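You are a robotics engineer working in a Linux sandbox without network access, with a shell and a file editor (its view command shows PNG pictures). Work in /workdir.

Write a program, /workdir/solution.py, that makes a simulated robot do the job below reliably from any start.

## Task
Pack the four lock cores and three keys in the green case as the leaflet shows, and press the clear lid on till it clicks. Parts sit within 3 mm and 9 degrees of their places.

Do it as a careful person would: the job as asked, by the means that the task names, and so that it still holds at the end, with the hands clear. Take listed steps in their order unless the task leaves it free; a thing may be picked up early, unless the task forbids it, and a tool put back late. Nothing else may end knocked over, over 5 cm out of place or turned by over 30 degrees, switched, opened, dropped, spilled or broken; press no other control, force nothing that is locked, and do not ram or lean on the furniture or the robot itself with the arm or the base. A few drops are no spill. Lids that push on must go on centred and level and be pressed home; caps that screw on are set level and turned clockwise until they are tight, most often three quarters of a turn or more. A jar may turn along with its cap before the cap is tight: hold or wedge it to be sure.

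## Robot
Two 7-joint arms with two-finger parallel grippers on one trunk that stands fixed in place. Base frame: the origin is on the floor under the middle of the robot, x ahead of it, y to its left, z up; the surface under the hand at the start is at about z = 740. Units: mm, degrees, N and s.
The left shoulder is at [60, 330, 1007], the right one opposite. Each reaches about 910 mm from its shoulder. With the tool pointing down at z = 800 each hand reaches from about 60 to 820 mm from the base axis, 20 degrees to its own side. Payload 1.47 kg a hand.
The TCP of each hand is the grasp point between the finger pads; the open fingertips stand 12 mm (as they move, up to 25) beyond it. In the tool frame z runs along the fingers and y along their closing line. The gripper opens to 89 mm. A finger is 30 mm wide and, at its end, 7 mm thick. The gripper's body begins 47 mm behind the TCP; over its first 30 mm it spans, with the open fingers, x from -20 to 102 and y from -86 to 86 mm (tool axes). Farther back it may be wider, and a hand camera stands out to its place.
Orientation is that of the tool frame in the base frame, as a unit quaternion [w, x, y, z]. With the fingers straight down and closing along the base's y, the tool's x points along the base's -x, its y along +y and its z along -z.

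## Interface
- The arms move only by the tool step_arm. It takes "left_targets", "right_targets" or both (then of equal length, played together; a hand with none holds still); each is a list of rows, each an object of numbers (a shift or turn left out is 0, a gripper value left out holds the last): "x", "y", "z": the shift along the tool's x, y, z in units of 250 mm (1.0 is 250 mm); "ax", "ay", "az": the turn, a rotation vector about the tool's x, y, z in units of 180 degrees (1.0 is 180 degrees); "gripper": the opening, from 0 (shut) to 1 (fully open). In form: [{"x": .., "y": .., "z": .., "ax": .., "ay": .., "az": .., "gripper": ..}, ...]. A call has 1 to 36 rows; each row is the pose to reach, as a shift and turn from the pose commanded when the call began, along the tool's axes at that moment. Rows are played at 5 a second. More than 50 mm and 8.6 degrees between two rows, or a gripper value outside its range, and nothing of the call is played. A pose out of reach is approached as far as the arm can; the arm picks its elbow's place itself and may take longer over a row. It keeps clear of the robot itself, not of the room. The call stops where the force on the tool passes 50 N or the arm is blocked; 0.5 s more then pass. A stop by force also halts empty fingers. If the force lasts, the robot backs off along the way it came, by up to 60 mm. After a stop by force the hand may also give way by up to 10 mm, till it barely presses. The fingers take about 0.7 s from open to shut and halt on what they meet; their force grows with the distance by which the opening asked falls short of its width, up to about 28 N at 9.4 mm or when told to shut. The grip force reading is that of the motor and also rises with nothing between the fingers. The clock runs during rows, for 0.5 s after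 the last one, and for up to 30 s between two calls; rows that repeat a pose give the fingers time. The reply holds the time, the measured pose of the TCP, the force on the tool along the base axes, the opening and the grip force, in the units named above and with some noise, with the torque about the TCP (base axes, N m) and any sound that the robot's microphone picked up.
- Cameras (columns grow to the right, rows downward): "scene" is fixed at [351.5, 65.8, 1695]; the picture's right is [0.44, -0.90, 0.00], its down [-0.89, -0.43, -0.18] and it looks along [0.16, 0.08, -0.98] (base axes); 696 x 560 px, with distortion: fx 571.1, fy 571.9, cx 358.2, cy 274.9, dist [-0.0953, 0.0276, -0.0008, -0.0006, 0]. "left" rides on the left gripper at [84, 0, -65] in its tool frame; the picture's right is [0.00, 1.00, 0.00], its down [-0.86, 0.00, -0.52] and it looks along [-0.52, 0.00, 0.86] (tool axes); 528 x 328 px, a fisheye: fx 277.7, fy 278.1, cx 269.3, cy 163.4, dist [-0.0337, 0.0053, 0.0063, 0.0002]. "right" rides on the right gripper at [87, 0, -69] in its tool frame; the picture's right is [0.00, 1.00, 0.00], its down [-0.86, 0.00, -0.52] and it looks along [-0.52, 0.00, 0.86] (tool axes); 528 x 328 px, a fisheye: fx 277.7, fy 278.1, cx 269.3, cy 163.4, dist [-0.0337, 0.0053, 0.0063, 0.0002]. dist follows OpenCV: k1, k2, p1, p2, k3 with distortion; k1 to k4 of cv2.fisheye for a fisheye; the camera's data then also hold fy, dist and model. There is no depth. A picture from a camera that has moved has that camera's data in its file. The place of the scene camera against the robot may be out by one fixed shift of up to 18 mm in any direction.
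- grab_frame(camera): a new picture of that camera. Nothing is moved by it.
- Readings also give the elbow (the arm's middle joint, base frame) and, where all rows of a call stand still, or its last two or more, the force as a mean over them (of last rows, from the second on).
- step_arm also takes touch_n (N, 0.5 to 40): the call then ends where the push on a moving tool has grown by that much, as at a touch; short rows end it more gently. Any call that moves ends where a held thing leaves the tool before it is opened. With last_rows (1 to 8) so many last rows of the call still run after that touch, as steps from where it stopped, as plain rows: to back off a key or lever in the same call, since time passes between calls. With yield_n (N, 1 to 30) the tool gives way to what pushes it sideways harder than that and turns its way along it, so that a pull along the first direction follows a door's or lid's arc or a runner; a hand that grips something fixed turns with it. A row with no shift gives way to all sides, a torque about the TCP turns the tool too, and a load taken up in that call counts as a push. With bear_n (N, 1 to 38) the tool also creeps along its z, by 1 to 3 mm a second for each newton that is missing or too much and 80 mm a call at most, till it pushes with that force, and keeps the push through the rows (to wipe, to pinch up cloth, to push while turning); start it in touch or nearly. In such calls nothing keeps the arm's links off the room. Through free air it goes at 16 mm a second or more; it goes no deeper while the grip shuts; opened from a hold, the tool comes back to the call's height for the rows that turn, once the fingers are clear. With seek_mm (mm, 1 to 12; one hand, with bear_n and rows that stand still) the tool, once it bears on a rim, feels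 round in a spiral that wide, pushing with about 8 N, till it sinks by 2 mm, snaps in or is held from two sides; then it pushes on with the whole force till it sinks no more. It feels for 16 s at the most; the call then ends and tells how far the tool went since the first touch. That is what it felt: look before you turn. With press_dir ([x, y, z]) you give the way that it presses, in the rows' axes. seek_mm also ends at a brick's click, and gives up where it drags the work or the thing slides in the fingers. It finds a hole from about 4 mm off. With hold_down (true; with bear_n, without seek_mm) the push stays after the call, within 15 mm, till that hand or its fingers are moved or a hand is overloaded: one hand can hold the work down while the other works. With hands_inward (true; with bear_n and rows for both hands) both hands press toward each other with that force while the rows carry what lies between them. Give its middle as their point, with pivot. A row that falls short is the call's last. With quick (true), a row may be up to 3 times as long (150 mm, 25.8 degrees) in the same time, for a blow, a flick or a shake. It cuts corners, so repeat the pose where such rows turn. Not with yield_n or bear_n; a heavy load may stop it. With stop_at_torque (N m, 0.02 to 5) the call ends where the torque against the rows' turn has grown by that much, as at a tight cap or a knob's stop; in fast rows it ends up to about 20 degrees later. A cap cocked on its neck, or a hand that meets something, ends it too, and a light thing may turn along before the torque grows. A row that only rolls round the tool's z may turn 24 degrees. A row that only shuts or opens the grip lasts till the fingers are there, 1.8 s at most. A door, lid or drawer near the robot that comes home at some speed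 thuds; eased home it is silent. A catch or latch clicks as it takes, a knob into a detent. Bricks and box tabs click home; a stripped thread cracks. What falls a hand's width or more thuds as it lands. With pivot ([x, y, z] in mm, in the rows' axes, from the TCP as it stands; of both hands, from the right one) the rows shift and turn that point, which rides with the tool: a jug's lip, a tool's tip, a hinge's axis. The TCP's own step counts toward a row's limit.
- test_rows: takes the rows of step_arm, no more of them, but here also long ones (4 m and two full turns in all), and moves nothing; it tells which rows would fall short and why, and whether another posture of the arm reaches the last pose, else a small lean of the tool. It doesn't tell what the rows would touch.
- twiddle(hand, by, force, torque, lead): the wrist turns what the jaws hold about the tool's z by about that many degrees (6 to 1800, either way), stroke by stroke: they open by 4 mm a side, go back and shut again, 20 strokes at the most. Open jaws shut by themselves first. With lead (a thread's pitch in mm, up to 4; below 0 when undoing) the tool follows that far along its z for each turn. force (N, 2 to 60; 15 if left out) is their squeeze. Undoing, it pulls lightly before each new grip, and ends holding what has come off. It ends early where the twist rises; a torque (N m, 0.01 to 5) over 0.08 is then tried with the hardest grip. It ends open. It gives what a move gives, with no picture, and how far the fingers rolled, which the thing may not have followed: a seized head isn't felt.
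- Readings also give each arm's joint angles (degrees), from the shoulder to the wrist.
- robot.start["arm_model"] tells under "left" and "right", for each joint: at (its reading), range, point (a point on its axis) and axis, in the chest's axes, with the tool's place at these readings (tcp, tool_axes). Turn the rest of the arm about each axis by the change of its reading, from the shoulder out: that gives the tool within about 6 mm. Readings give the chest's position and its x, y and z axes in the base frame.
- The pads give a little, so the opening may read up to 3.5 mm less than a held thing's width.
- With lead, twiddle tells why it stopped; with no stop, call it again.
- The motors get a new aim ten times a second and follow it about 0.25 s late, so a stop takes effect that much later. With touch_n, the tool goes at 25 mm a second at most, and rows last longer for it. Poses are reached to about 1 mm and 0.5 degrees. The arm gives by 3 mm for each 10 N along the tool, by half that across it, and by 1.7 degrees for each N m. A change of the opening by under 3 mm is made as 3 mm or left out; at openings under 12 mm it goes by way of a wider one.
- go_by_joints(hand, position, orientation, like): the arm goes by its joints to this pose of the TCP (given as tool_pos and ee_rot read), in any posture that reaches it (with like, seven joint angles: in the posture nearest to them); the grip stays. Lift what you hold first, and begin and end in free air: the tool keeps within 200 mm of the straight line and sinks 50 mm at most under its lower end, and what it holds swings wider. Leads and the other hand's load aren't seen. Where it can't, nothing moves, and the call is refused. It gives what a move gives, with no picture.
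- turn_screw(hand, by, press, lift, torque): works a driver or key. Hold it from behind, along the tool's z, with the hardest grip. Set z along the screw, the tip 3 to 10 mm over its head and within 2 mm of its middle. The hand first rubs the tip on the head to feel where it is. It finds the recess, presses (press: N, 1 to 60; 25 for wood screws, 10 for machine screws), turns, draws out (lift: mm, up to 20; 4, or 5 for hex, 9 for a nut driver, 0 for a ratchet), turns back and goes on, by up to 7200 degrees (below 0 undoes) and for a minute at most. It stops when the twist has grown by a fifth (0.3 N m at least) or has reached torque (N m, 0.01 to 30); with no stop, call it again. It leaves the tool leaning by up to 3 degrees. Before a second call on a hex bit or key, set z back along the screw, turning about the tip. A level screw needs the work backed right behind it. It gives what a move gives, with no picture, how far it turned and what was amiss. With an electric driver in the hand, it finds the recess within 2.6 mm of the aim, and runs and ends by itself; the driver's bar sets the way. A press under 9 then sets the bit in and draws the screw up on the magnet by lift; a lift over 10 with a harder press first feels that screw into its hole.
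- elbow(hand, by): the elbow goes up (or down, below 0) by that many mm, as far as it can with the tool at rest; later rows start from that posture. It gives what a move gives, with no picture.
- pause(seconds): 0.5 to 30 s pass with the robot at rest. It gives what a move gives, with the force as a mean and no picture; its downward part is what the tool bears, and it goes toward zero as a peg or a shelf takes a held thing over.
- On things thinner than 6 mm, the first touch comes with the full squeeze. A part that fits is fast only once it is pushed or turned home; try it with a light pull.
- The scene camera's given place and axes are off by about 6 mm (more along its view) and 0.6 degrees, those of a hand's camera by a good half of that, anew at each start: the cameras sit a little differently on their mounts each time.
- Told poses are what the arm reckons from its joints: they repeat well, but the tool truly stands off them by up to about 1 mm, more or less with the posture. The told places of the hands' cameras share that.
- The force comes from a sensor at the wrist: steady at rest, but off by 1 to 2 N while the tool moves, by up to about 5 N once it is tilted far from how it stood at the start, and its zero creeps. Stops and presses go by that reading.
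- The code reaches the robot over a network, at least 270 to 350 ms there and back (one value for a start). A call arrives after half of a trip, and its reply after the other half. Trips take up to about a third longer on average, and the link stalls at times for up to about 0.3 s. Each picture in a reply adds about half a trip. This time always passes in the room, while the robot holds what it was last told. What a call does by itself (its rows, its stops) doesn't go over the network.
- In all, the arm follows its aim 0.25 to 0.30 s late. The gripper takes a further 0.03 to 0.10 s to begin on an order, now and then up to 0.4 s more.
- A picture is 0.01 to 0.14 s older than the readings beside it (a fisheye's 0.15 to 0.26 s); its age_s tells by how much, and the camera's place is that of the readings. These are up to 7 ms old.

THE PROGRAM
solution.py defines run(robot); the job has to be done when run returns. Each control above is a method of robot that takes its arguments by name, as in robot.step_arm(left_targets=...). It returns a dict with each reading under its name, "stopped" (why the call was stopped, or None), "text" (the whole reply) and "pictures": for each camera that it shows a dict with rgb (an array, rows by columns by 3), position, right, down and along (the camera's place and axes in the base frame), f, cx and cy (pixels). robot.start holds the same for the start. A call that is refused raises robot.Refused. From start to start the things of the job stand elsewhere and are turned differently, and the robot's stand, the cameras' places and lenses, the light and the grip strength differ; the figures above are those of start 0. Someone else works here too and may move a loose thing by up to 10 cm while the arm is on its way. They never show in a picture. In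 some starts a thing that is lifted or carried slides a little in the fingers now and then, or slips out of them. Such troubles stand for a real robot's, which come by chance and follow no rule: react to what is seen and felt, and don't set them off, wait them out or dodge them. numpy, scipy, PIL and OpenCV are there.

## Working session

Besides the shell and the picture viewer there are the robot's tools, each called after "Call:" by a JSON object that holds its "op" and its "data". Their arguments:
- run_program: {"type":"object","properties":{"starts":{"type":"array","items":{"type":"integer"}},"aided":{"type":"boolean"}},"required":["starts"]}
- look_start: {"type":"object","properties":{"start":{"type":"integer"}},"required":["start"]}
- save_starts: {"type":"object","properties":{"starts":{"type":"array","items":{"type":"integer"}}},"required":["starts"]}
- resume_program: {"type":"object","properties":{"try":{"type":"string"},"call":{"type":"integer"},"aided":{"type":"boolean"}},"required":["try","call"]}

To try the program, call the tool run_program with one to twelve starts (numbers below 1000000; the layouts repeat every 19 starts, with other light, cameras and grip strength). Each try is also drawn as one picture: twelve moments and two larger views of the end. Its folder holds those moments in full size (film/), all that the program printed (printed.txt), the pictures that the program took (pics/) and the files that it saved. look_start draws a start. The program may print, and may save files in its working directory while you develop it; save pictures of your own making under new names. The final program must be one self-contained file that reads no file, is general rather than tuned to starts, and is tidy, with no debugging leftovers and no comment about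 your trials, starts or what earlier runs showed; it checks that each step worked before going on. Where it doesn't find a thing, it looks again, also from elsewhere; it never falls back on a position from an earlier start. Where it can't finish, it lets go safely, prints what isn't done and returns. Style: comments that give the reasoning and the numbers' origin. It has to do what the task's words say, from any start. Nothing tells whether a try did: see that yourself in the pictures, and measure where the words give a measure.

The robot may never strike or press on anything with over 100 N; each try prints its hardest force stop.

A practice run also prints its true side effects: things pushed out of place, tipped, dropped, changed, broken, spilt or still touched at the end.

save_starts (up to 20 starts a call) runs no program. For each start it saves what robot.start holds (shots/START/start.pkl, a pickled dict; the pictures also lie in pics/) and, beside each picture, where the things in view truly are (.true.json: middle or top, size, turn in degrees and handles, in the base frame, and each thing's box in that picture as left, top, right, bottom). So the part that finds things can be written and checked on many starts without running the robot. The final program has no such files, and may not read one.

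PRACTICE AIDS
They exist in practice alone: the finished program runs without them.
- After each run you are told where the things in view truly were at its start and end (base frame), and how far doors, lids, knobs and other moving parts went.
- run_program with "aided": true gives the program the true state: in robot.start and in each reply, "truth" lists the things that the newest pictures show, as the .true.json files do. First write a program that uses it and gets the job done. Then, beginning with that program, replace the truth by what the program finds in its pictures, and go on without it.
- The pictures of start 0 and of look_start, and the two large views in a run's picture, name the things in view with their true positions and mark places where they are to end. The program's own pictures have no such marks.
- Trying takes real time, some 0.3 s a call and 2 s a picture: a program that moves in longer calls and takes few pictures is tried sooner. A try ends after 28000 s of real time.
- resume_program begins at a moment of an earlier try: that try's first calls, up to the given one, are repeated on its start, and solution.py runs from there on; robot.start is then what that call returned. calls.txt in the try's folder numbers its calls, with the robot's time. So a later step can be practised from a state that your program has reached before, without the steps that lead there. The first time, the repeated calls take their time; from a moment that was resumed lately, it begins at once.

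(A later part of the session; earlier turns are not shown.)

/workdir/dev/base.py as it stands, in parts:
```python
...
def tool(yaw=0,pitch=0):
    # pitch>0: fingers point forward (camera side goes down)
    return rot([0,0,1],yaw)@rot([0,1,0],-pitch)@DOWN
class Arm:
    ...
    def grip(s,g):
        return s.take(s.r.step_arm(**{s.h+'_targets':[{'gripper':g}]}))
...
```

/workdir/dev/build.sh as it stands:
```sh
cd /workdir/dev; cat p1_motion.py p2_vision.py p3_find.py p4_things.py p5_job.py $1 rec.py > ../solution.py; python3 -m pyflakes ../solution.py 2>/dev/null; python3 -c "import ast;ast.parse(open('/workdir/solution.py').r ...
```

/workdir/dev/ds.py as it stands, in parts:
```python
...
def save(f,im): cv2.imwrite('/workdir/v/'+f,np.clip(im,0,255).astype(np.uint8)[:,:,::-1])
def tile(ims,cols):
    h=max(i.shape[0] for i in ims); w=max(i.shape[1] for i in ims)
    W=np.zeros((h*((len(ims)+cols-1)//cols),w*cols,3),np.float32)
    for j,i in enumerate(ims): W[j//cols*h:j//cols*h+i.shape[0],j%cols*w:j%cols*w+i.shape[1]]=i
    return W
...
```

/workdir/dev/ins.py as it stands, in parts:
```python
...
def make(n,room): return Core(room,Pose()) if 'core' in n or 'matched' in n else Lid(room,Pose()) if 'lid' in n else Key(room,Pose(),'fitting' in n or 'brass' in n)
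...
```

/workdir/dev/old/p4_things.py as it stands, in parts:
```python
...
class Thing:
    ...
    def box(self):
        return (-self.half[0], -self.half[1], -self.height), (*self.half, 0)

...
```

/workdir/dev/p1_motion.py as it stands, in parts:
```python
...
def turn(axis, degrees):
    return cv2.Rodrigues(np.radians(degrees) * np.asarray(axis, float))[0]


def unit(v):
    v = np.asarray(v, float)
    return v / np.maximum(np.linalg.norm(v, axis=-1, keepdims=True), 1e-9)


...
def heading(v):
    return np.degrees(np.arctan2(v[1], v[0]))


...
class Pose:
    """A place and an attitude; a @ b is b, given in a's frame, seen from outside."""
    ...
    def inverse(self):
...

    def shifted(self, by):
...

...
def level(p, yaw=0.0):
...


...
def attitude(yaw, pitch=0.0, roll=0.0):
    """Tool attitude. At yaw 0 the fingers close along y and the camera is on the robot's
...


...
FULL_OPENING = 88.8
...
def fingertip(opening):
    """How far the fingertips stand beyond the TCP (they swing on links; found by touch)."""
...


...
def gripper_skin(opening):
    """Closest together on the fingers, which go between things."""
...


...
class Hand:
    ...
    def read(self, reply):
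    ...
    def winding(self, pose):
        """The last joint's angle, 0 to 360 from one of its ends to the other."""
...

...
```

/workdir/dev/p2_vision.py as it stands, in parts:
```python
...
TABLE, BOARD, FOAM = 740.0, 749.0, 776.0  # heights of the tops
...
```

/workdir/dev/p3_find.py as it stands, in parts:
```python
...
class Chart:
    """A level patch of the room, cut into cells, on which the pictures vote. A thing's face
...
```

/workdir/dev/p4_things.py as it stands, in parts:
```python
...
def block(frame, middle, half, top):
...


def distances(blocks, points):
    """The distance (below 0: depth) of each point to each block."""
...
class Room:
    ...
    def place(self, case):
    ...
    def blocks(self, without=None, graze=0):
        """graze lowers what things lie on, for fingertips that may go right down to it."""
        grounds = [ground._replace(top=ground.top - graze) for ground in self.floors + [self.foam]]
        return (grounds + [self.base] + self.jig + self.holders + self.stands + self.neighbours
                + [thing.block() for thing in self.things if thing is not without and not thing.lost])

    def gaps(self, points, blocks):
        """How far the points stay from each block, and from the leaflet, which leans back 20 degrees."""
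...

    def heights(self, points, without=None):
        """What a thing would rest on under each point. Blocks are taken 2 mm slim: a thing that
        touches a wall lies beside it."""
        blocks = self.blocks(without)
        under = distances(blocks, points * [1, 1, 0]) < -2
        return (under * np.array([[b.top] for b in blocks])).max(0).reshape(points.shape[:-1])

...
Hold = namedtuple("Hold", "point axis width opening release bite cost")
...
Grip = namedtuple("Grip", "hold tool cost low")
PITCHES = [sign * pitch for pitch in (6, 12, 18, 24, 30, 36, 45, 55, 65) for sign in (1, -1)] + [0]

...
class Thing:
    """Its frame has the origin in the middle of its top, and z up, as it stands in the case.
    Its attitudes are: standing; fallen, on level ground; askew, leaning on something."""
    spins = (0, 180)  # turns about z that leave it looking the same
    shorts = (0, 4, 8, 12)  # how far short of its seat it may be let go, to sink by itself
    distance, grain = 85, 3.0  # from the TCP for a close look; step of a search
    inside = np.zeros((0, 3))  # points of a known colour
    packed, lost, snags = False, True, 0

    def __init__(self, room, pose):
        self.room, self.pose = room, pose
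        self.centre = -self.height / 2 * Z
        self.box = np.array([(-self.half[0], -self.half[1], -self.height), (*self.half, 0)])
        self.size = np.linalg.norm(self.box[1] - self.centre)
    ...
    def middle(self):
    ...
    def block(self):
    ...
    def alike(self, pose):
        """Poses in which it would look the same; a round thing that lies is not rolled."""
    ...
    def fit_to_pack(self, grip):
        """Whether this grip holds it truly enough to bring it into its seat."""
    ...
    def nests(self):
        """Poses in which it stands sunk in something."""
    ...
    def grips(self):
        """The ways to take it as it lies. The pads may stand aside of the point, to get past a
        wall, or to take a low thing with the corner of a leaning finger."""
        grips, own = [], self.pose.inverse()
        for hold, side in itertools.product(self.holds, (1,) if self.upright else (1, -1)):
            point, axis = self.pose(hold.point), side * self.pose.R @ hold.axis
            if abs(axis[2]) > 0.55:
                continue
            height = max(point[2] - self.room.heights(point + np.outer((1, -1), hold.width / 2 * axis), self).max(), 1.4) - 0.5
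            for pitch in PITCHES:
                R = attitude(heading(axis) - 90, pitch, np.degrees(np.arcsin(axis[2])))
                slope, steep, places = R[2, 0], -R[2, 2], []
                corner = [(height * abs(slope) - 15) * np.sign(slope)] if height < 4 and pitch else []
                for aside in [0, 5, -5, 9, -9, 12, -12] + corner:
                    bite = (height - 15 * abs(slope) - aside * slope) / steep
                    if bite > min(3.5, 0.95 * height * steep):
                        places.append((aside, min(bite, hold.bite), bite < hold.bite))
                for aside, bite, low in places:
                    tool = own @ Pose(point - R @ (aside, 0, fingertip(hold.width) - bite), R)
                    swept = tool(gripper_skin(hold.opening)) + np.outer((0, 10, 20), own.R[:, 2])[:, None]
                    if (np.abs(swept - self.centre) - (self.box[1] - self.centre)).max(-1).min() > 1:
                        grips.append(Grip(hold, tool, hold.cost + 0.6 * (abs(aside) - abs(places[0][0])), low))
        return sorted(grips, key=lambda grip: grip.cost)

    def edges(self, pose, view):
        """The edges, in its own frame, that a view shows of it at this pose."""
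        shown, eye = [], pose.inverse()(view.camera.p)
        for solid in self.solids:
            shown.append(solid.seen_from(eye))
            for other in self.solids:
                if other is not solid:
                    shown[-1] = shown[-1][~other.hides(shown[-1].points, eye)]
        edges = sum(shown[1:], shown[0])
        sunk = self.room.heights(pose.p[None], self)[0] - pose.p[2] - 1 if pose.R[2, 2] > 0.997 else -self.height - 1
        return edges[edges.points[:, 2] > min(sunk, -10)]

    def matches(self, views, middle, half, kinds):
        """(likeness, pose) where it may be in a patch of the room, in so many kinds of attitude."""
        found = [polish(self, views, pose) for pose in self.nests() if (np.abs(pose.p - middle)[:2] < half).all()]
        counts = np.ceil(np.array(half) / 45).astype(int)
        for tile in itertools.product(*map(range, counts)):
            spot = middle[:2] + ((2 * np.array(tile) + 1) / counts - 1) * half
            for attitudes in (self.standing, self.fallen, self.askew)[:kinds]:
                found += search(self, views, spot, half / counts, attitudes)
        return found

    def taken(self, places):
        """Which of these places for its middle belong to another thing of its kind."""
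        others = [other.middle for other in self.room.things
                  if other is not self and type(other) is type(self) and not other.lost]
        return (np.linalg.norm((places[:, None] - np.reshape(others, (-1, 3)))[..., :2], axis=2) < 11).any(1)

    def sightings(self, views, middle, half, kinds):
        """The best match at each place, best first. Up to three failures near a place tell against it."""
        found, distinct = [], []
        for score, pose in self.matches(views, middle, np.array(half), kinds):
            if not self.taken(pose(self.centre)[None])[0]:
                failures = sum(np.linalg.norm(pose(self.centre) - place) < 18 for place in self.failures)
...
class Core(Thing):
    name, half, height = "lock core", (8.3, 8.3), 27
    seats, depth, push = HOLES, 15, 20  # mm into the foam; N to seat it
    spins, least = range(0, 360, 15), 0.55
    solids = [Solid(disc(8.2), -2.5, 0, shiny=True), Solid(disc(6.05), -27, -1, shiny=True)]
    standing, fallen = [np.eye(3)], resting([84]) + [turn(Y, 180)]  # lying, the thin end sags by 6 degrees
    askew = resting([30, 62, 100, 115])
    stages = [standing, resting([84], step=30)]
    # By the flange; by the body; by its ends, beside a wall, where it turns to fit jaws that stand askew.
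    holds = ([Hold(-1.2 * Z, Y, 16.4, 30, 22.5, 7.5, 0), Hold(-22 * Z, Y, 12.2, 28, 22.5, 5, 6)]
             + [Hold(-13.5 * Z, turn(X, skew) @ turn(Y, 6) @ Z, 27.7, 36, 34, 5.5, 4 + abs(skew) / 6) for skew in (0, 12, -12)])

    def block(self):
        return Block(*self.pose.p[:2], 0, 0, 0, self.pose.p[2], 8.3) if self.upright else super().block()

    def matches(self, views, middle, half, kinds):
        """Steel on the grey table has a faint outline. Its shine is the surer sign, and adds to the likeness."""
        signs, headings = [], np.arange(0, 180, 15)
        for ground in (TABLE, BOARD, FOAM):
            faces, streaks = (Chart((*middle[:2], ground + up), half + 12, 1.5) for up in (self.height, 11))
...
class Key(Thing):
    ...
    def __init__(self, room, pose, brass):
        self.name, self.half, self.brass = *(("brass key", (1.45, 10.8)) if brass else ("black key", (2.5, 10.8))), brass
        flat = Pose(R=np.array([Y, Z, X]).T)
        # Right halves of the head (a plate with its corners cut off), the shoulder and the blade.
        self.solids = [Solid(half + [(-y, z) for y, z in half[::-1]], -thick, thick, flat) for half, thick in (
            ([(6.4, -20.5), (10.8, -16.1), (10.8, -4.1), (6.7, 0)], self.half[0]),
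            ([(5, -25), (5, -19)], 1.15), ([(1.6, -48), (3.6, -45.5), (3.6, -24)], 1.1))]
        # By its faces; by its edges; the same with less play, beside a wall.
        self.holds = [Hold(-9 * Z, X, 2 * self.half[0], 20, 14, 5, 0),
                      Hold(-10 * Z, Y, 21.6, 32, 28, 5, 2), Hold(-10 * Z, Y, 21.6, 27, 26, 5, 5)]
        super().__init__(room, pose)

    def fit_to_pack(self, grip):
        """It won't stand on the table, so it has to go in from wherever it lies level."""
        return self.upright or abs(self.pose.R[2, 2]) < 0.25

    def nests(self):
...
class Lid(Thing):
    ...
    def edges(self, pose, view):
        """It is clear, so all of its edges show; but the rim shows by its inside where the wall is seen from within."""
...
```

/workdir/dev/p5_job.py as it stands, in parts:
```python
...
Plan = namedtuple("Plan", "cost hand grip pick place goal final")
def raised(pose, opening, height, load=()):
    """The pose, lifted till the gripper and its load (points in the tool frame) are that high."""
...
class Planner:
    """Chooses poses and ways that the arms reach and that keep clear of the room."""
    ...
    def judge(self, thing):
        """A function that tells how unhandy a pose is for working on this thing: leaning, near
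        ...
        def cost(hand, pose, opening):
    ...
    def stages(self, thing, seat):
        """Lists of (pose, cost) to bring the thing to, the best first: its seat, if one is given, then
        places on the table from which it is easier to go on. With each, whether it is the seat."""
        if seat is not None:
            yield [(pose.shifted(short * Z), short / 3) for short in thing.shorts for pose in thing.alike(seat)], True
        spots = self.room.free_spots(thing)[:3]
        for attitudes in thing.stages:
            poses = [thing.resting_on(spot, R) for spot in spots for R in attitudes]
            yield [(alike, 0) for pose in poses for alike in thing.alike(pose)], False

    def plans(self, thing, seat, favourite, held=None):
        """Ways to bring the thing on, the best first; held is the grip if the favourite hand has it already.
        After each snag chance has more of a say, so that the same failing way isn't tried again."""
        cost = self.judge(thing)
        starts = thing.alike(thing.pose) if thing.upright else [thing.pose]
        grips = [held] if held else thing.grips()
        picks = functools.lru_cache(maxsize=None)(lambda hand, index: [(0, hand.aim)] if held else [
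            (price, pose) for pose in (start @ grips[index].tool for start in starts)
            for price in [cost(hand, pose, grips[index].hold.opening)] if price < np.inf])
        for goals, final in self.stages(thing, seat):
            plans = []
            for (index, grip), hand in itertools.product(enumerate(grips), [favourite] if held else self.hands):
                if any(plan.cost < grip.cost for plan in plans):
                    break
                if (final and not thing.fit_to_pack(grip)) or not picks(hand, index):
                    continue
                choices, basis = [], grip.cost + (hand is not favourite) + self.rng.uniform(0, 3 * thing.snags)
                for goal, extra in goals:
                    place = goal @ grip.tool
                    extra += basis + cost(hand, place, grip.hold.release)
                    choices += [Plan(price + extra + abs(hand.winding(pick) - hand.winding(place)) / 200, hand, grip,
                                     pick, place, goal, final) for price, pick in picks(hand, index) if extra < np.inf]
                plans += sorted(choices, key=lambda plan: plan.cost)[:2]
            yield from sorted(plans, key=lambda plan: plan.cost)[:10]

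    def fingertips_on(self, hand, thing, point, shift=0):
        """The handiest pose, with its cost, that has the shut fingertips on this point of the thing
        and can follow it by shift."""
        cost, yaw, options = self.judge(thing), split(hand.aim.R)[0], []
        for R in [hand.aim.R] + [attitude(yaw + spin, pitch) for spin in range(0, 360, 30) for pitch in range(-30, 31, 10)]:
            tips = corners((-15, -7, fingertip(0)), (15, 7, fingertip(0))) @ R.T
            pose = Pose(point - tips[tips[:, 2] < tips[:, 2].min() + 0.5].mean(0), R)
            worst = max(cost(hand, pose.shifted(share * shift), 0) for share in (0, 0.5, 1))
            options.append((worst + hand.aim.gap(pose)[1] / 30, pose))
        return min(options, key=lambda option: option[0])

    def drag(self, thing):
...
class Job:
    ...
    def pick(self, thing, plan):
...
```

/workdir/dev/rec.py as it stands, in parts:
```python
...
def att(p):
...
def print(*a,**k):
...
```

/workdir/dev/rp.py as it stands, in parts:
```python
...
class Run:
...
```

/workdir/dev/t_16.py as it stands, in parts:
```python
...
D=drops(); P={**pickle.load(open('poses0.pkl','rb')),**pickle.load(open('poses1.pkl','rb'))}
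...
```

```bash
cd /workdir/dev; cat > phys.py <<'E'
# batched toy rigid-body simulation, to get many realistic resting poses offline
from ins import *
def contact(B,P):
    x,y,yaw,hx,hy,top,rad=np.array(B,np.float32).T[...,None]
    p=P.reshape(-1,3); c,s=np.cos(np.radians(yaw)),np.sin(np.radians(yaw))
    idx=np.where(p[:,2]<top.max())[0]; p=p[idx]
    dx,dy=p[:,0]-x,p[:,1]-y; a,b=dx*c+dy*s,dy*c-dx*s; u,v=np.abs(a)-hx,np.abs(b)-hy
    aside=np.where(rad>0,np.hypot(a,b)-rad,np.maximum(u,v)); ab=p[:,2]-top
    d=np.maximum(aside,ab); k=d.argmin(0); j=np.arange(len(p)); dd=d[k,j]; m=dd<0; k,j=k[m],j[m]
    a,b,u,v,aside,ab=(z[k,j] for z in(a,b,u,v,aside,ab)); r=rad[k,0]>0; h=np.hypot(a,b)+1e-6
    na=np.where(r,a/h,np.sign(a)*(u>v)); nb=np.where(r,b/h,np.sign(b)*(u<=v)); c,s=c[k,0],s[k,0]
    n=np.c_[na*c-nb*s,na*s+nb*c,0*na]; n[ab>aside]=Z
    return idx[j],-dd[m],n
def simulate(t,B,p,R,v,w,T=0.9,mu=0.6,dt=2.5e-4,mover=None):
    pts=t.points[::2]; com=pts.mean(0); pts=(pts-com).astype(np.float32); I=((pts**2).sum(1).mean()*np.eye(3)-pts.T@pts/len(pts))*0.8; Ii=np.linalg.inv(I)
    p=p+R@com; N=len(p); K=8e5
    for st in range(int(T/dt)):
        r=pts@R.transpose(0,2,1).astype(np.float32); P=r+p[:,None].astype(np.float32)
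        i,pen,n=contact(B,P); b=i//len(pts); rr=r.reshape(-1,3)[i]
        cnt=np.bincount(b,minlength=N)[b]; vel=v[b]+np.cross(w[b],rr); vn=(vel*n).sum(1)
        fn=np.maximum(K*np.minimum(pen,2)-700*vn,0)/cnt; vt=vel-vn[:,None]*n; sp=np.linalg.norm(vt,axis=1)+1e-6
        f=fn[:,None]*n-vt*(np.minimum(mu*fn,900*sp/cnt)/sp)[:,None]; tq=np.cross(rr,f)
        F=np.stack([np.bincount(b,f[:,a],N) for a in range(3)],1)-9810*Z; Tq=np.stack([np.bincount(b,tq[:,a],N) for a in range(3)],1)
        v=v+dt*F; w=(w+dt*np.einsum('nij,jk,nlk,nl->ni',R,Ii,R,Tq,optimize=False))*(1-dt*(2 if st*dt<.5 else 25))
        p=p+dt*v; R=Rotation.from_rotvec(w*dt).as_matrix()@R
    return p-R@com,R,np.linalg.norm(v,axis=1)
def scene(name,run='019_start94',n=None):
    r=Run(run); room=r.room; t=make(name,room); room.things=[t]; t.lost=False
    n={'lock core':2,'black key':5,'brass key':6,'lid':7}[t.name] if n is None else n
    for i in range(7):
        u=make((['core']*4+['black']*2+['brass'])[i],room); u.lost=False
        if i<n: u.pose=u.nests()[i if i<4 else i-4]; u.packed=True
        elif i>=4 and (i>n or t.name=='lock core'): u.pose=u.nests()[i-1]
        else: continue
        room.things.append(u)
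    room.leaflet=room.board@Pose((175,0,-9))
    return r,room,t,t.nests()[n if n<4 else n-4 if n<7 else 0]
if __name__=='__main__':
    out=[]; rng=np.random.default_rng(int(sys.argv[1])); N=50
    for name,n in [[('black',4),('black',5)],[('brass',6),('core',2)]][int(sys.argv[1])%2]:
        r,room,t,seat=scene(name,n=n); t0=time.time()
        if name=='core': a=room.case(np.c_[rng.uniform(-110,100,N),rng.uniform(-200,200,N),np.zeros(N)])
        else: a=np.tile(t.nests()[n-1].p,(N,1))
        s=np.clip(rng.uniform(-0.4,1,N),0,1)[:,None]; p=a+(seat.p-a)*s; p[:,2]=826+t.height-np.where(s[:,0]==0,rng.uniform(0,10,N),0)
        R=Rotation.from_rotvec(rng.normal(size=(N,3))*0.06).as_matrix()@np.array([turn(Z,rng.choice([0,0,1])*rng.uniform(0,180)) for _ in range(N)])
        v=unit((seat.p-a)*[1,1,0])*(s>0)*rng.uniform(0,200,(N,1))+rng.normal(size=(N,3))*25
        B=[b for b in room.blocks(t) if b not in room.neighbours]
        P,R,sp=simulate(t,B,p,R,v,rng.normal(size=(N,3))*2)
        out+=[(name,n,(room.case.inverse()@Pose(a,b)).p,(room.case.inverse()@Pose(a,b)).R,c) for a,b,c in zip(P,R,sp)]
        print(name,time.time()-t0,np.percentile(sp,[50,90,100]))
    pickle.dump(out,open('rest%s.pkl'%sys.argv[1],'wb'))
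E
export OMP_NUM_THREADS=1 OPENBLAS_NUM_THREADS=1; (python3 phys.py 0; python3 phys.py 2) & (python3 phys.py 1; python3 phys.py 3); wait
```

```text
black 2.191542625427246 [0.00981785 2.78901041 8.36990943]
black 2.2428269386291504 [0.65026787 4.06259476 5.94006742]
brass 2.2181427478790283 [0.006889   3.3345255  5.23907471]
core 4.130029916763306 [  0.16867401   7.66315721 101.37204864]
black 2.1626904010772705 [  1.30119944   5.45008018 267.75173198]
black 2.309436559677124 [0.01106262 3.75113084 5.47527166]
brass 2.23445987701416 [0.00798292 1.53133415 3.52191558]
core 4.53304386138916 [ 0.78797905  7.79125257 51.19253959]
```

```bash
cd /workdir/dev; cat > t_30.py <<'E'
from phys import *
import t_16
def load():
    return [x for i in range(4) for x in pickle.load(open('rest%d.pkl'%i,'rb'))]
def top(room,t,txt='',extra=None,sc=2.2,half=50):
    im=np.full((int(2*half*sc),)*2+(3,),120,np.uint8); c=t.middle
    px=lambda P:np.round((half-(np.array(P)[...,[1,0]]-c[[1,0]]))*sc).astype(np.int32)
    for b in sorted(room.blocks(t),key=lambda b:b.top):
        g=int(np.clip(110+(b.top-740)*2.3,0,255)); hx,hy=b.half_x+b.radius,b.half_y+b.radius
        if b.radius: cv2.circle(im,tuple(px([b.x,b.y]).tolist()),int(b.radius*sc),(g,g,g),-1)
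        else: cv2.fillConvexPoly(im,px(level((b.x,b.y,0),b.yaw)([(hx,hy,0),(hx,-hy,0),(-hx,-hy,0),(-hx,hy,0)])),(g,g,g))
    P=t.pose(t.points); z0=P[:,2].min()
    for p,q in zip(px(P),P): k=min((q[2]-z0)/20,1); cv2.circle(im,tuple(p.tolist()),1,(int(255*k),0,int(255*(1-k))),-1)
    if extra is not None:
        for p in px(extra): cv2.circle(im,tuple(p.tolist()),1,(0,200,0),-1)
    cv2.putText(im,txt,(3,14),0,.42,(255,255,0),1); return im
SC={}
def setup(x,run='019_start94'):
    name,n,p,R,sp=x
    if (name,n,run) not in SC: SC[name,n,run]=scene(name,run,n)
    r,room,t,seat=SC[name,n,run]; t.pose=room.case@Pose(p,R); return r,room,t,seat
if __name__=='__main__':
    res=[]; part=int(sys.argv[1])
    for k,x in enumerate(load()):
        if k%2!=part or x[4]>20: continue
        r,room,t,seat=setup(x); H=list(r.hands.values()); t0=time.time()
        plan=next(Planner(room,H).plans(t,seat,H[1]),None)
        res.append((k,t.name,None if plan is None else [h is plan.grip.hold for h in t.holds].index(True),plan and plan.final,plan and plan.cost,time.time()-t0))
    pickle.dump(res,open('cov%d.pkl'%part,'wb'))
E
cat > t_31.py <<'E'
from t_30 import *
import collections
res=sorted(pickle.load(open('cov0.pkl','rb'))+pickle.load(open('cov1.pkl','rb'))); D=load()
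for n in ('black key','brass key','lock core'): print(n,sorted(collections.Counter((str(h),f) for k,m,h,f,c,t in res if m==n).items(),key=str),np.mean([x[5] for x in res if x[1]==n]).round(1))
ims=[]
for k,m,h,f,c,_ in res:
    if h is None: r,room,t,seat=setup(D[k]); ims.append(top(room,t,'%d %s t%d z%d'%(k,m[:3],np.degrees(np.arccos(t.pose.R[2,2])),t.middle[2]),sc=1.7,half=45))
print(len(ims)); save('a.png',tile(ims[:80],10))
E
export OMP_NUM_THREADS=1 OPENBLAS_NUM_THREADS=1; time (python3 t_30.py 0 & python3 t_30.py 1; wait); python3 t_31.py
```

```text
black key [(('0', False), 1), (('0', True), 1), (('1', False), 22), (('1', True), 17), (('2', False), 5), (('2', True), 2), (('None', None), 151)] 0.1
brass key [(('0', True), 2), (('1', False), 24), (('2', False), 2), (('None', None), 72)] 0.1
lock core [(('0', False), 3), (('0', True), 10), (('2', False), 17), (('3', False), 1), (('4', False), 2), (('None', None), 64)] 0.8
287
real	1m1.974s
user	1m59.254s
sys	0m0.535s
```

View /workdir/v/a.png

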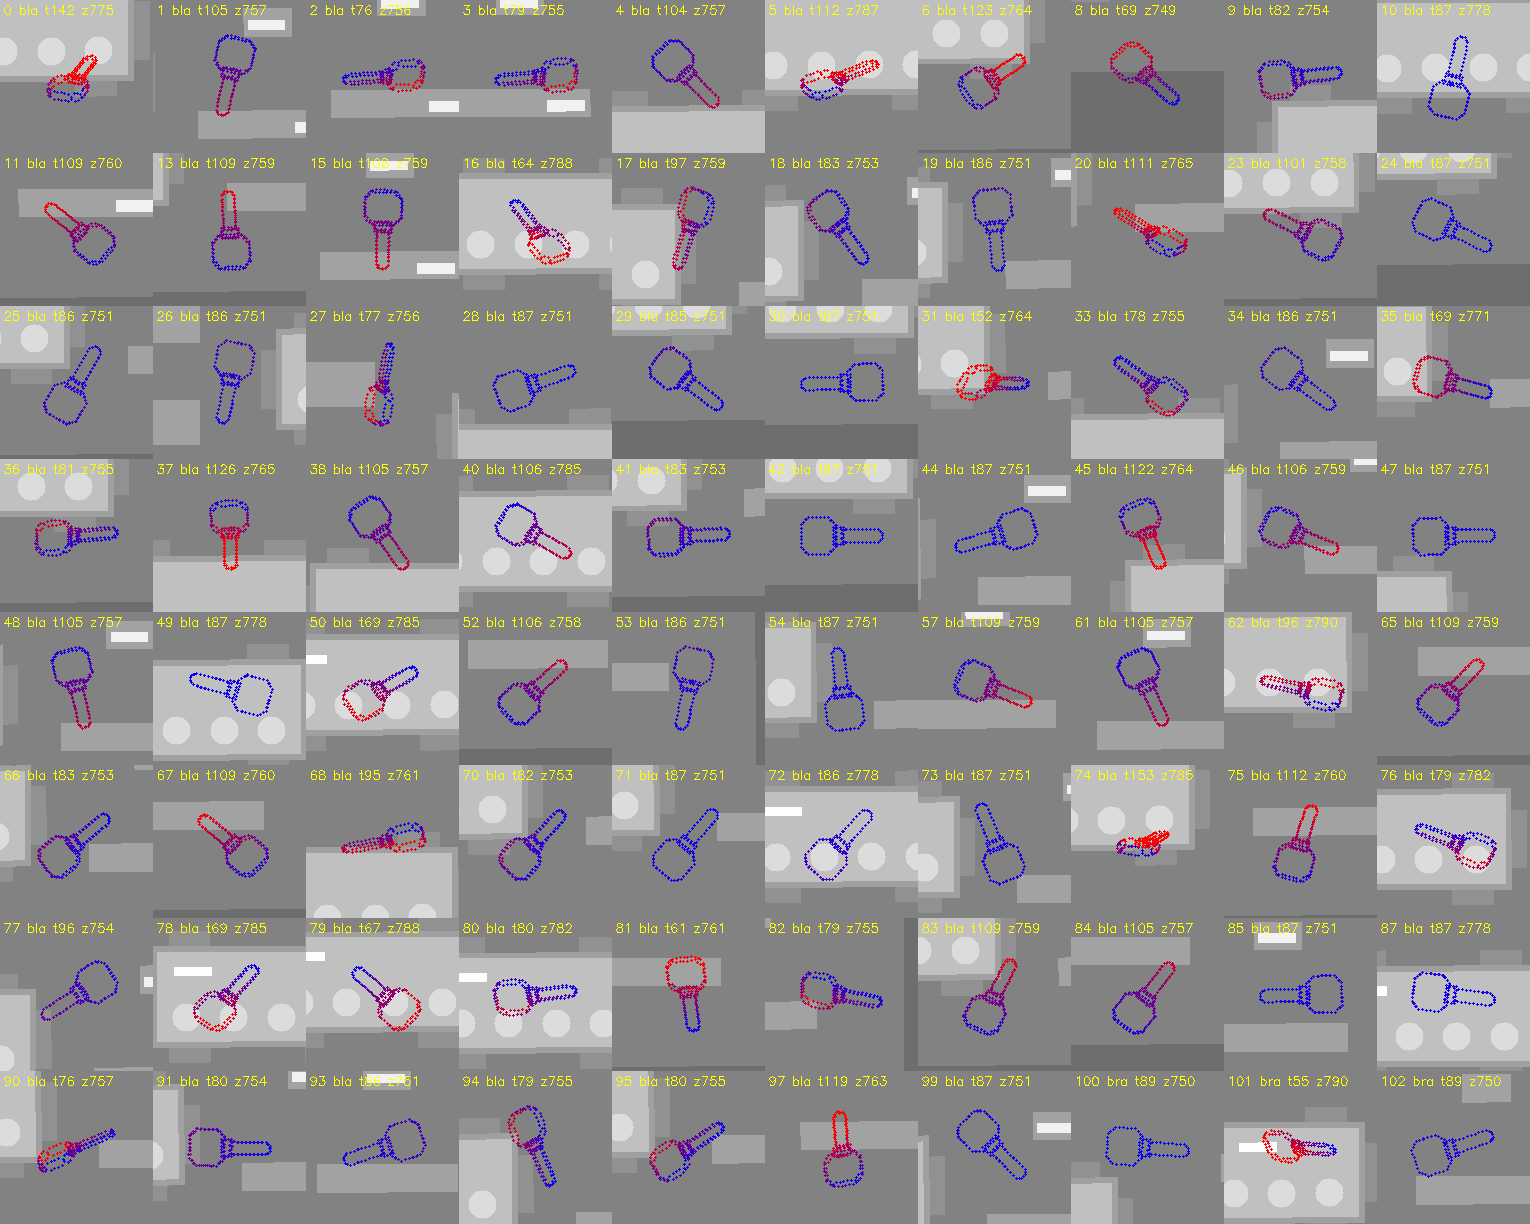

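```bash
cd /workdir/dev; cp p4_things.py old/p4_c5.py; cp p5_job.py old/p5_c5.py; python3 - <<'E'
import re
s=open('p4_things.py').read()
s=s.replace('''                    if (np.abs(swept - self.centre) - (self.box[1] - self.centre)).max(-1).min() > 1:
''','''                    if all((swept @ solid.normals.T - solid.offsets).max(-1).min() > 1 for solid in self.solids):
''')
s=s.replace('''        # By its faces; by its edges; the same with less play, beside a wall.
        self.holds = [Hold(-9 * Z, X, 2 * self.half[0], 20, 14, 5, 0),
                      Hold(-10 * Z, Y, 21.6, 32, 28, 5, 2), Hold(-10 * Z, Y, 21.6, 27, 26, 5, 5)]
''','''        # By the head's faces or edges; the same with less play, beside a wall; by the blade; by its ends.
        self.holds = [Hold(-9 * Z, X, 2 * self.half[0], 20, 14, 5, 0), Hold(-10 * Z, Y, 21.6, 32, 28, 5, 2),
                      Hold(-10 * Z, Y, 21.6, 27, 26, 5, 5), Hold(-38 * Z, X, 2.2, 16, 14, 5, 8),
                      Hold(-38 * Z, Y, 7.2, 18, 16, 5, 8), Hold(-24 * Z, Z, 48, 56, 56, 5, 8)]
''')
s=s.replace('''        return self.upright or abs(self.pose.R[2, 2]) < 0.25
''','''        return grip.hold.cost < 8 and (self.upright or abs(self.pose.R[2, 2]) < 0.25)
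''')
open('p4_things.py','w').write(s)
s=open('p5_job.py').read()
s=s.replace('''        for attitudes in thing.stages:
''','''        for attitudes in thing.stages + [[turn(Z, yaw) @ thing.pose.R for yaw in range(0, 360, 45)]]:
''')
s=s.replace('''                    place = goal @ grip.tool
                    extra += basis + cost(hand, place, grip.hold.release)
''','''                    place = raised(goal @ grip.tool, grip.hold.release, TABLE + 0.5)
                    drop = place.p[2] - goal(grip.tool.p)[2]  # where the fingers meet the table first
                    extra += basis + drop + cost(hand, place, grip.hold.release) if drop < thing.drop else np.inf
''')
open('p5_job.py','w').write(s)
s=open('p4_things.py').read()
s=s.replace('''    distance, grain = 85, 3.0  #''','''    drop = 8
    distance, grain = 85, 3.0  #''')
open('p4_things.py','w').write(s)
s=open('phys.py').read()
s=s.replace("com=pts.mean(0);","com=np.array([0,0,-14.5 if isinstance(t,Key) and not t.brass else -15.5 if isinstance(t,Key) else -12.7 if isinstance(t,Core) else -18]);")
open('phys.py','w').write(s)
E
export OMP_NUM_THREADS=1 OPENBLAS_NUM_THREADS=1;  (python3 phys.py 0; python3 phys.py 2) & (python3 phys.py 1; python3 phys.py 3); wait; time (python3 t_30.py 0 & python3 t_30.py 1; wait); python3 t_31.py
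```

```text
black 2.6493418216705322 [0.00533749 1.15482384 2.60390403]
black 2.778653621673584 [0.00536977 0.45802068 1.61042277]
brass 2.7687489986419678 [0.0083529  1.05909036 2.18292874]
core 5.766126871109009 [ 0.14300726  8.02859342 55.81105589]
black 2.6854822635650635 [0.00582834 0.50102835 1.21707612]
black 2.66176438331604 [0.00650919 0.06983035 0.8051674 ]
brass 2.577308416366577 [0.00703029 1.50613955 3.71943255]
core 5.470993280410767 [ 0.77906474 11.08298162 81.19999679]
black key [(('1', False), 67), (('1', True), 16), (('2', False), 6), (('2', True), 2), (('3', False), 2), (('4', False), 9), (('5', False), 33), (('None', None), 65)] 0.4
brass key [(('1', False), 43), (('1', True), 1), (('2', False), 2), (('4', False), 9), (('5', False), 17), (('None', None), 28)] 0.3
lock core [(('0', True), 7), (('1', False), 3), (('2', False), 21), (('3', False), 10), (('4', False), 12), (('None', None), 41)] 0.9
134
real	1m47.573s
user	3m29.226s
sys	0m0.578s
```

View /workdir/v/a.png

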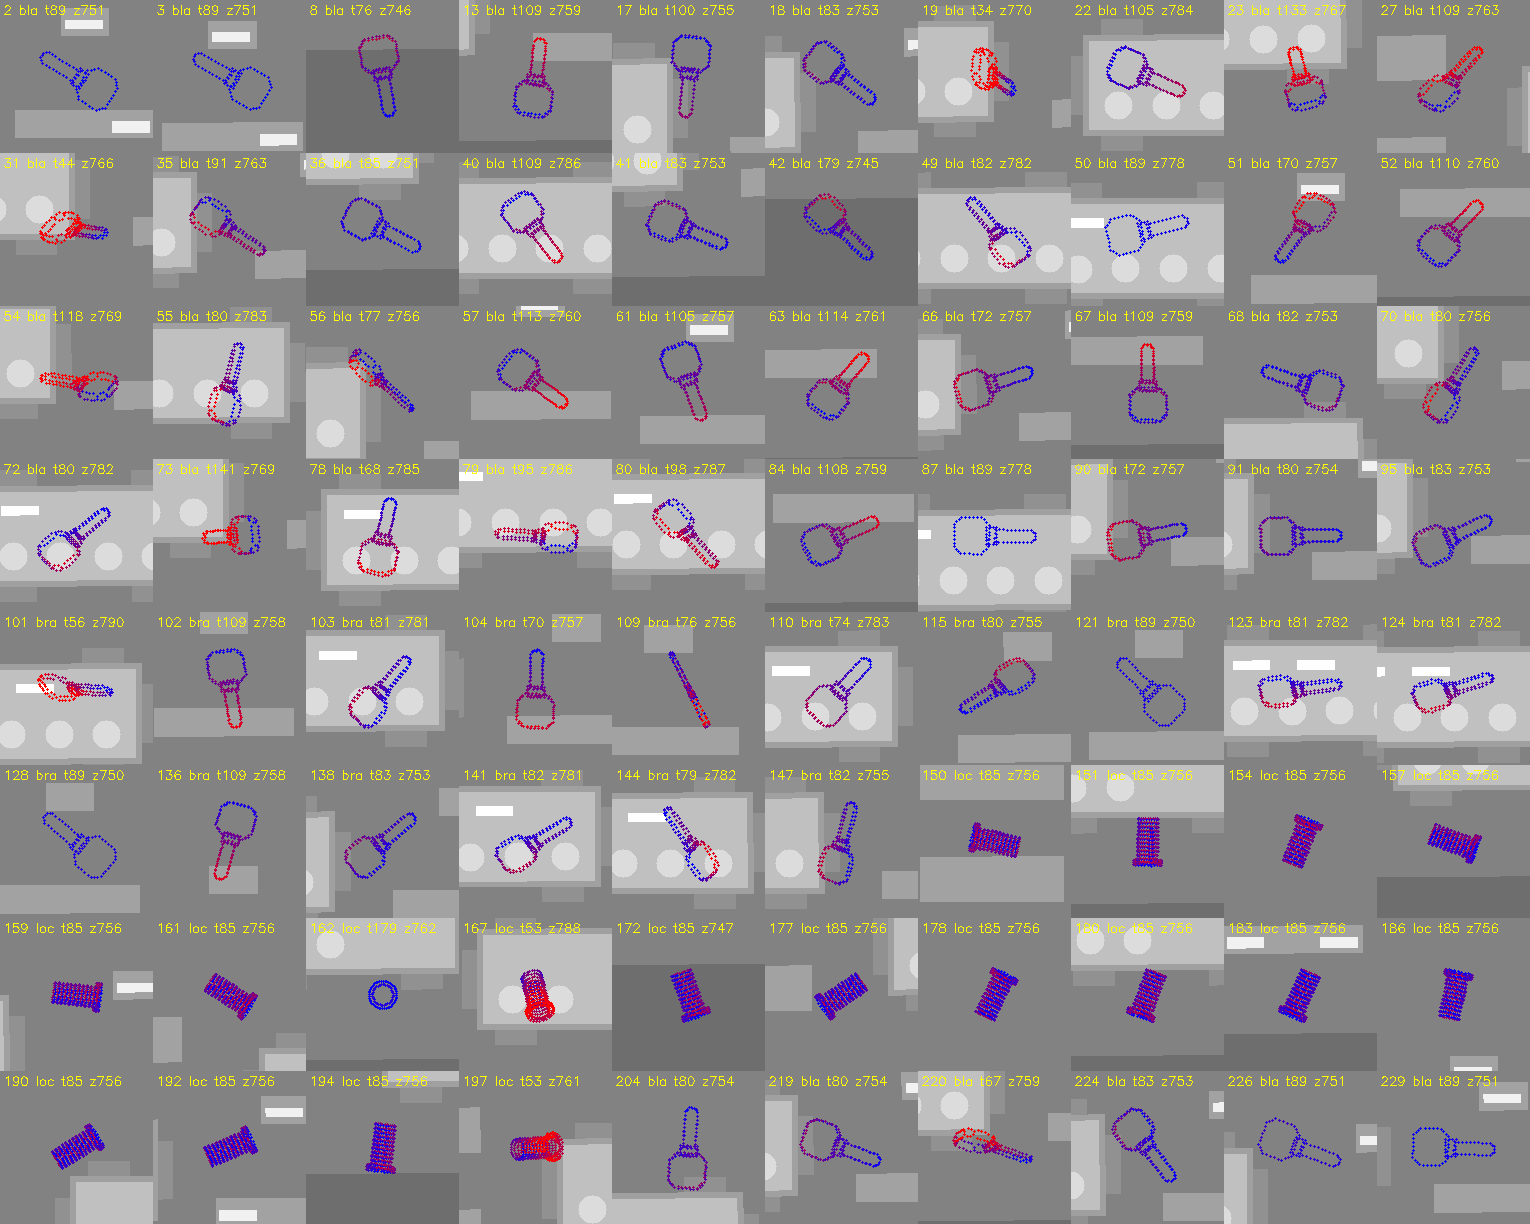

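```bash
cd /workdir/dev; python3 - <<'E'
s=open('t_30.py').read()
s=s.replace("t.pose=room.case@Pose(p,R); return","t.pose=room.case@Pose(p,R)\n    if name=='core': z=t.pose.R[:,2]; t.pose=Pose(t.pose.p,turn(Z,heading(z))@turn(Y,np.degrees(np.arccos(z[2]))))\n    return")
open('t_30.py','w').write(s)
E
python3 - <<'E'
from t_30 import *
D=load()
for k in (13,67,8,42,36,121):
    r,room,t,seat=setup(D[k]); H=list(r.hands.values()); pl=Planner(room,H); cost=pl.judge(t); G=t.grips()
    import collections
    print(k,t.pose.R[2].round(2),collections.Counter([h is g.hold for h in t.holds].index(True) for g in G))
    B=room.blocks(t,graze=2)
    for hi in (1,4,5):
        gs=[(room.gaps((t.pose@g.tool)(gripper_skin(round(g.hold.opening))),B),g) for g in G if g.hold is t.holds[hi]]
        if gs:
            gp,g=max(gs,key=lambda x:x[0].min()); print('  ',hi,gp.min().round(1),gp.argmin(),att(t.pose@g.tool),[cost(h,t.pose@g.tool,g.hold.opening) for h in H])
E
```

```text
13 [-0.94  0.08 -0.34] Counter({1: 70, 2: 70, 4: 50, 5: 50})
   1 1.6 1 (172, 4, 0) [inf, inf]
   4 1.1 9 (174, 65, -65) [inf, inf]
   5 1.0 1 (83, 20, 0) [inf, inf]
67 [-0.94  0.08 -0.34] Counter({1: 70, 2: 70, 4: 50, 5: 50})
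   1 1.6 1 (179, 4, 0) [inf, inf]
   4 -0.9 9 (-178, 65, -65) [inf, inf]
   5 1.0 1 (91, 20, 0) [inf, inf]
8 [-0.97 -0.04  0.24] Counter({1: 158, 2: 158, 5: 50, 4: 32})
   1 0.7 1 (10, 24, 24) [inf, inf]
   4 1.7 0 (-169, 65, -65) [inf, inf]
   5 0.8 0 (-80, 14, 0) [inf, inf]
42 [-0.85 -0.5   0.18] Counter({5: 70, 4: 44, 1: 28, 2: 16})
   1 -5.5 1 (21, 69, -52) [inf, inf]
   4 -5.6 0 (-121, 69, -52) [inf, inf]
   5 -2.2 0 (-44, 10, 0) [inf, inf]
36 [-0.99 -0.11  0.08] Counter({1: 54, 2: 54, 5: 50, 4: 40})
   1 -3.4 5 (62, 9, -6) [inf, inf]
   4 0.6 1 (-114, 65, -64) [inf, inf]
   5 1.1 1 (-28, 4, 0) [inf, inf]
121 [ 1. -0.  0.] Counter({1: 50, 2: 50, 5: 50, 4: 42})
   1 -3.1 9 (45, 24, 24) [inf, inf]
   4 -3.7 10 (45, 12, -12) [inf, inf]
   5 -0.7 10 (135, 6, -6) [inf, inf]
```

```bash
cd /workdir/dev; python3 - <<'E'
s=open('p4_things.py').read()
s=s.replace('''        """graze lowers what things lie on, for fingertips that may go right down to it."""
        grounds = [ground._replace(top=ground.top - graze) for ground in self.floors + [self.foam]]
        return (grounds + [self.base] + self.jig + self.holders + self.stands + self.neighbours
                + [thing.block() for thing in self.things if thing is not without and not thing.lost])
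''','''        """graze lowers their tops, for fingertips that may go right down to what a thing lies on."""
        kit = self.floors + [self.foam, self.base] + self.jig + self.holders + self.stands
        kit += [thing.block() for thing in self.things if thing is not without and not thing.lost]
        return [part._replace(top=part.top - graze) for part in kit] + self.neighbours
''')
s=s.replace('''    def heights(self, points, without=None):
        """What a thing would rest on under each point. Blocks are taken 2 mm slim: a thing that
        touches a wall lies beside it."""
        blocks = self.blocks(without)
        under = distances(blocks, points * [1, 1, 0]) < -2
''','''    def heights(self, points, without=None, margin=-2):
        """The highest top within margin of each point. As it stands, that is what a thing would rest on:
        one that touches a wall lies beside it, and the base's ledge is too narrow to bear it."""
        blocks = [part for part in self.blocks(without) if margin > 0 or part != self.base]
        under = distances(blocks, points * [1, 1, 0]) < margin
''')
a=s.index("                for aside, bite, low in places:"); b=s.index("    def edges(self, pose, view):")
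s=s[:a]+'''                for aside, bite, low in places:
                    tool = own @ Pose(point - R @ (aside, 0, fingertip(hold.width) - bite), R)
                    grips.append(Grip(hold, tool, hold.cost + 0.6 * (abs(aside) - abs(places[0][0])), low))
        return grips

    def scoops(self):
        """Makeshift grips, for when it lies too near something for any of its holds: level jaws come down
        as far as they can on both sides of some part of it. Those that fit worst may only stir it."""
        grips, own, middle = [], self.pose.inverse(), self.middle * [1, 1, 0]
        points, ground = self.pose(self.points), Chart(middle, (self.size + 130,) * 2, 1.0)
        heights = self.room.heights(ground.points, self, 2.8) + 0.5
        for yaw, pitch, aside, play in itertools.product(range(0, 180, 15), (0, 15, -15, 35, -35), range(-32, 33, 4), (9, 4)):
            flat = level(middle, heading(self.pose.R[:, 2]) + yaw) @ Pose(aside * X)
            part = flat.inverse()(points)
            part = part[np.abs(part[:, 0]) < 17]
            if len(part) < 4 or np.ptp(part[:, 1]) + play > FULL_OPENING:
                continue
            opening, R = round(max(np.ptp(part[:, 1]) + play, 13)), attitude(0, pitch)
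            tips = (0, part[:, 1].min() + np.ptp(part[:, 1]) / 2, part[:, 2].min() - 3)
            tool = flat @ Pose(tips - fingertip(opening) * R[:, 2], R)
            fingers = tool(np.vstack([gripper_skin(gap) for gap in (opening, opening // 2, 0)]))
            fingers = fingers[fingers[:, 2] < tips[2] + 60]
            x, y = np.round(fingers - ground.points[0, 0]).astype(int).T[:2]
            lift = (heights[x, y] - fingers[:, 2]).max()
            tool = tool.shifted(max(lift, 0) * Z)
            part = tool.inverse()(points)
            bites = np.minimum(15 - np.abs(part[:, 0]), fingertip(opening) - part[:, 2])
            part, bites = part[bites > 1], bites[bites > 1]
            if len(part) > 3:
                sides = part[:, 1] < part[:, 1].min() + 0.8, part[:, 1] > part[:, 1].max() - 0.8
                width = np.ptp(part[:, 1])
                skew = np.linalg.norm(part[sides[0], None, ::2] - part[sides[1], ::2], axis=2).min() / (width + 3)
                bite = min(4, *(bites[side].max() for side in sides))
                cost = 20 * skew + 3 * (4 - bite) + (9 - play) + abs(part[:, 1].min() + width / 2)
                hold = Hold(None, None, width, opening, opening, bite, SCOOP)
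                grips += [Grip(hold, own @ tool @ level((0, 0, 0), spin), SCOOP + cost, lift > 0) for spin in (0, 180)]
        return grips

    def passed_by(self, grip):
        """Whether the open fingers come down past it."""
        swept = grip.tool(gripper_skin(grip.hold.opening)) + np.outer((0, 5, 10, 20), self.pose.R[2])[:, None]
        return all((swept @ solid.normals.T - solid.offsets).max(-1).min() > 1 for solid in self.solids)

'''+s[b:]
s=s.replace("PITCHES = [","SCOOP = 10  # the cost of the best grip that is on no Hold\nPITCHES = [")
s=s.replace('''        # By the head's faces or edges; the same with less play, beside a wall; by the blade; by its ends.
        self.holds = [Hold(-9 * Z, X, 2 * self.half[0], 20, 14, 5, 0), Hold(-10 * Z, Y, 21.6, 32, 28, 5, 2),
                      Hold(-10 * Z, Y, 21.6, 27, 26, 5, 5), Hold(-38 * Z, X, 2.2, 16, 14, 5, 8),
                      Hold(-38 * Z, Y, 7.2, 18, 16, 5, 8), Hold(-24 * Z, Z, 48, 56, 56, 5, 8)]
''','''        # By the head's faces; by its edges.
        self.holds = [Hold(-9 * Z, X, 2 * self.half[0], 20, 14, 5, 0), Hold(-10 * Z, Y, 21.6, 32, 28, 5, 2)]
''')
s=s.replace("grip.hold.cost < 8 and","grip.cost < SCOOP and")
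s=s.replace('''    # By the flange; by the body; by its ends, beside a wall, where it turns to fit jaws that stand askew.
    holds = ([Hold(-1.2 * Z, Y, 16.4, 30, 22.5, 7.5, 0), Hold(-22 * Z, Y, 12.2, 28, 22.5, 5, 6)]
             + [Hold(-13.5 * Z, turn(X, skew) @ turn(Y, 6) @ Z, 27.7, 36, 34, 5.5, 4 + abs(skew) / 6) for skew in (0, 12, -12)])
''','''    holds = [Hold(-1.2 * Z, Y, 16.4, 30, 22.5, 7.5, 0), Hold(-22 * Z, Y, 12.2, 28, 22.5, 5, 6)]  # flange, body
''')
s=s.replace("grip.cost < SCOOP and","grip.hold.cost < SCOOP and")
open('p4_things.py','w').write(s)
s=open('p5_job.py').read()
a=s.index("    def plans(self"); b=s.index("    def fingertips_on")
s=s[:a]+'''    def plans(self, thing, seat, favourite, held=None):
        """Ways to bring the thing on, the best first; held is the grip if the favourite hand has it already.
        After each snag chance has more of a say, so that the same failing way isn't tried again."""
        cost = self.judge(thing)
        starts = thing.alike(thing.pose) if thing.upright else [thing.pose]

        def picks(hand, grip):
            if held:
                return [(0, hand.aim)]
            priced = [(cost(hand, pose, grip.hold.opening), pose) for pose in (start @ grip.tool for start in starts)]
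            priced = [(price, pose) for price, pose in priced if price < np.inf]
            return priced if priced and thing.passed_by(grip) else []

        for source in [lambda: [held]] if held else [thing.grips, thing.scoops]:
            grips = [grip._replace(cost=grip.cost + self.rng.uniform(0, 3 * thing.snags)) for grip in source()]
            grips.sort(key=lambda grip: grip.cost)
            known = functools.lru_cache(maxsize=None)(lambda hand, index: picks(hand, grips[index]))
            for goals, final in self.stages(thing, seat):
                plans = []
                for (index, grip), hand in itertools.product(enumerate(grips), [favourite] if held else self.hands):
                    if any(plan.cost < grip.cost for plan in plans) or len(plans) > 100:
                        break
                    if (final and not thing.fit_to_pack(grip)) or not known(hand, index):
                        continue
                    choices = []
                    for goal, extra in goals:
                        place = raised(goal @ grip.tool, grip.hold.release, TABLE + 0.5)
                        drop = place.p[2] - goal(grip.tool.p)[2]  # where the fingers meet the table first
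                        if drop < thing.drop:
                            extra += drop + grip.cost + (hand is not favourite) + cost(hand, place, grip.hold.release)
                            choices += [Plan(price + extra + abs(hand.winding(pick) - hand.winding(place)) / 200, hand,
                                             grip, pick, place, goal, final) for price, pick in known(hand, index)]
                    plans += sorted((plan for plan in choices if plan.cost < np.inf), key=lambda plan: plan.cost)[:2]
                yield from sorted(plans, key=lambda plan: plan.cost)[:10]

'''+s[b:]
open('p5_job.py','w').write(s)
s=open('t_30.py').read()
s=s.replace("None if plan is None else [h is plan.grip.hold for h in t.holds].index(True),plan and plan.final,plan and plan.cost,","None if plan is None else ([h is plan.grip.hold for h in t.holds]+[True]).index(True),plan and plan.final,plan and (plan.cost,plan.grip.cost,plan.pick.p,plan.pick.R,plan.grip.hold.opening),")
open('t_30.py','w').write(s)
s=open('t_31.py').read()
s+='''
ims=[]; S=sorted([x for x in res if x[2]==2],key=lambda x:-x[4][1]); print(np.percentile([x[4][1] for x in S],[10,50,75,90,100]).round(1))
for k,m,h,f,c,_ in S[:30]+S[30::max(1,len(S)//30)]:
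    r,room,t,seat=setup(D[k]); P=Pose(c[2],c[3]); sk=gripper_skin(c[4]); sk=P(sk[sk[:,2]>fingertip(c[4])-1])
    ims.append(top(room,t,'%d t%d c%.0f/%.0f p%d'%(k,np.degrees(np.arccos(t.pose.R[2,2])),c[1],c[0],att(P)[2]),sk,sc=1.7,half=45))
save('b.png',tile(ims[:60],10))
'''
open('t_31.py','w').write(s)
E
export OMP_NUM_THREADS=1 OPENBLAS_NUM_THREADS=1; time (python3 t_30.py 0 & python3 t_30.py 1; wait); python3 t_31.py
```

```text
black key [(('1', False), 67), (('1', True), 16), (('2', False), 6), (('2', True), 2), (('3', False), 2), (('4', False), 9), (('5', False), 33), (('None', None), 65)] 0.4
brass key [(('1', False), 43), (('1', True), 1), (('2', False), 2), (('4', False), 9), (('5', False), 17), (('None', None), 28)] 0.3
lock core [(('0', True), 7), (('1', False), 3), (('2', False), 21), (('3', False), 10), (('4', False), 12), (('None', None), 41)] 0.9
134Traceback (most recent call last):
  File "/workdir/dev/t_30.py", line 29, in <module>
    plan=next(Planner(room,H).plans(t,seat,H[1]),None)
  File "sol", line 1167, in plans
  File "sol", line 850, in scoops
IndexError: index 321 is out of bounds for axis 1 with size 314
Traceback (most recent call last):
  File "/workdir/dev/t_30.py", line 29, in <module>
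    plan=next(Planner(room,H).plans(t,seat,H[1]),None)
  File "sol", line 1167, in plans
  File "sol", line 850, in scoops
IndexError: index 319 is out of bounds for axis 1 with size 314

real	0m2.550s
user	0m4.751s
sys	0m0.260s
Traceback (most recent call last):
  File "/workdir/dev/t_31.py", line 10, in <module>
    ims=[]; S=sorted([x for x in res if x[2]==2],key=lambda x:-x[4][1]); print(np.percentile([x[4][1] for x in S],[10,50,75,90,100]).round(1))
              ~~~~~~^^^^^^^^^^^^^^^^^^^^^^^^^^^^^^^^^^^^^^^^^^^^^^^^^^^
  File "/workdir/dev/t_31.py", line 10, in <lambda>
    ims=[]; S=sorted([x for x in res if x[2]==2],key=lambda x:-x[4][1]); print(np.percentile([x[4][1] for x in S],[10,50,75,90,100]).round(1))
                                                               ~~~~^^^
IndexError: invalid index to scalar variable.
```

```bash
cd /workdir/dev; python3 - <<'E'
s=open('p4_things.py').read()
s=s.replace('''            fingers = fingers[fingers[:, 2] < tips[2] + 60]
            x, y = np.round(fingers - ground.points[0, 0]).astype(int).T[:2]
''','''            x, y = np.round(fingers - ground.points[0, 0]).astype(int).T[:2].clip(0, len(heights) - 1)
''')
open('p4_things.py','w').write(s)
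E
export OMP_NUM_THREADS=1 OPENBLAS_NUM_THREADS=1; time (python3 t_30.py 0 & python3 t_30.py 1; wait); python3 t_31.py
```

```text
black key [(('1', False), 74), (('1', True), 19), (('2', False), 107)] 0.5
brass key [(('1', False), 46), (('1', True), 2), (('2', False), 48), (('None', None), 4)] 0.4
lock core [(('0', False), 61), (('0', True), 7), (('1', False), 10), (('2', False), 16)] 1.6
4
[11.3 16.4 19.1 21.3 35.7]
real	2m35.755s
user	4m49.355s
sys	0m2.458s
```

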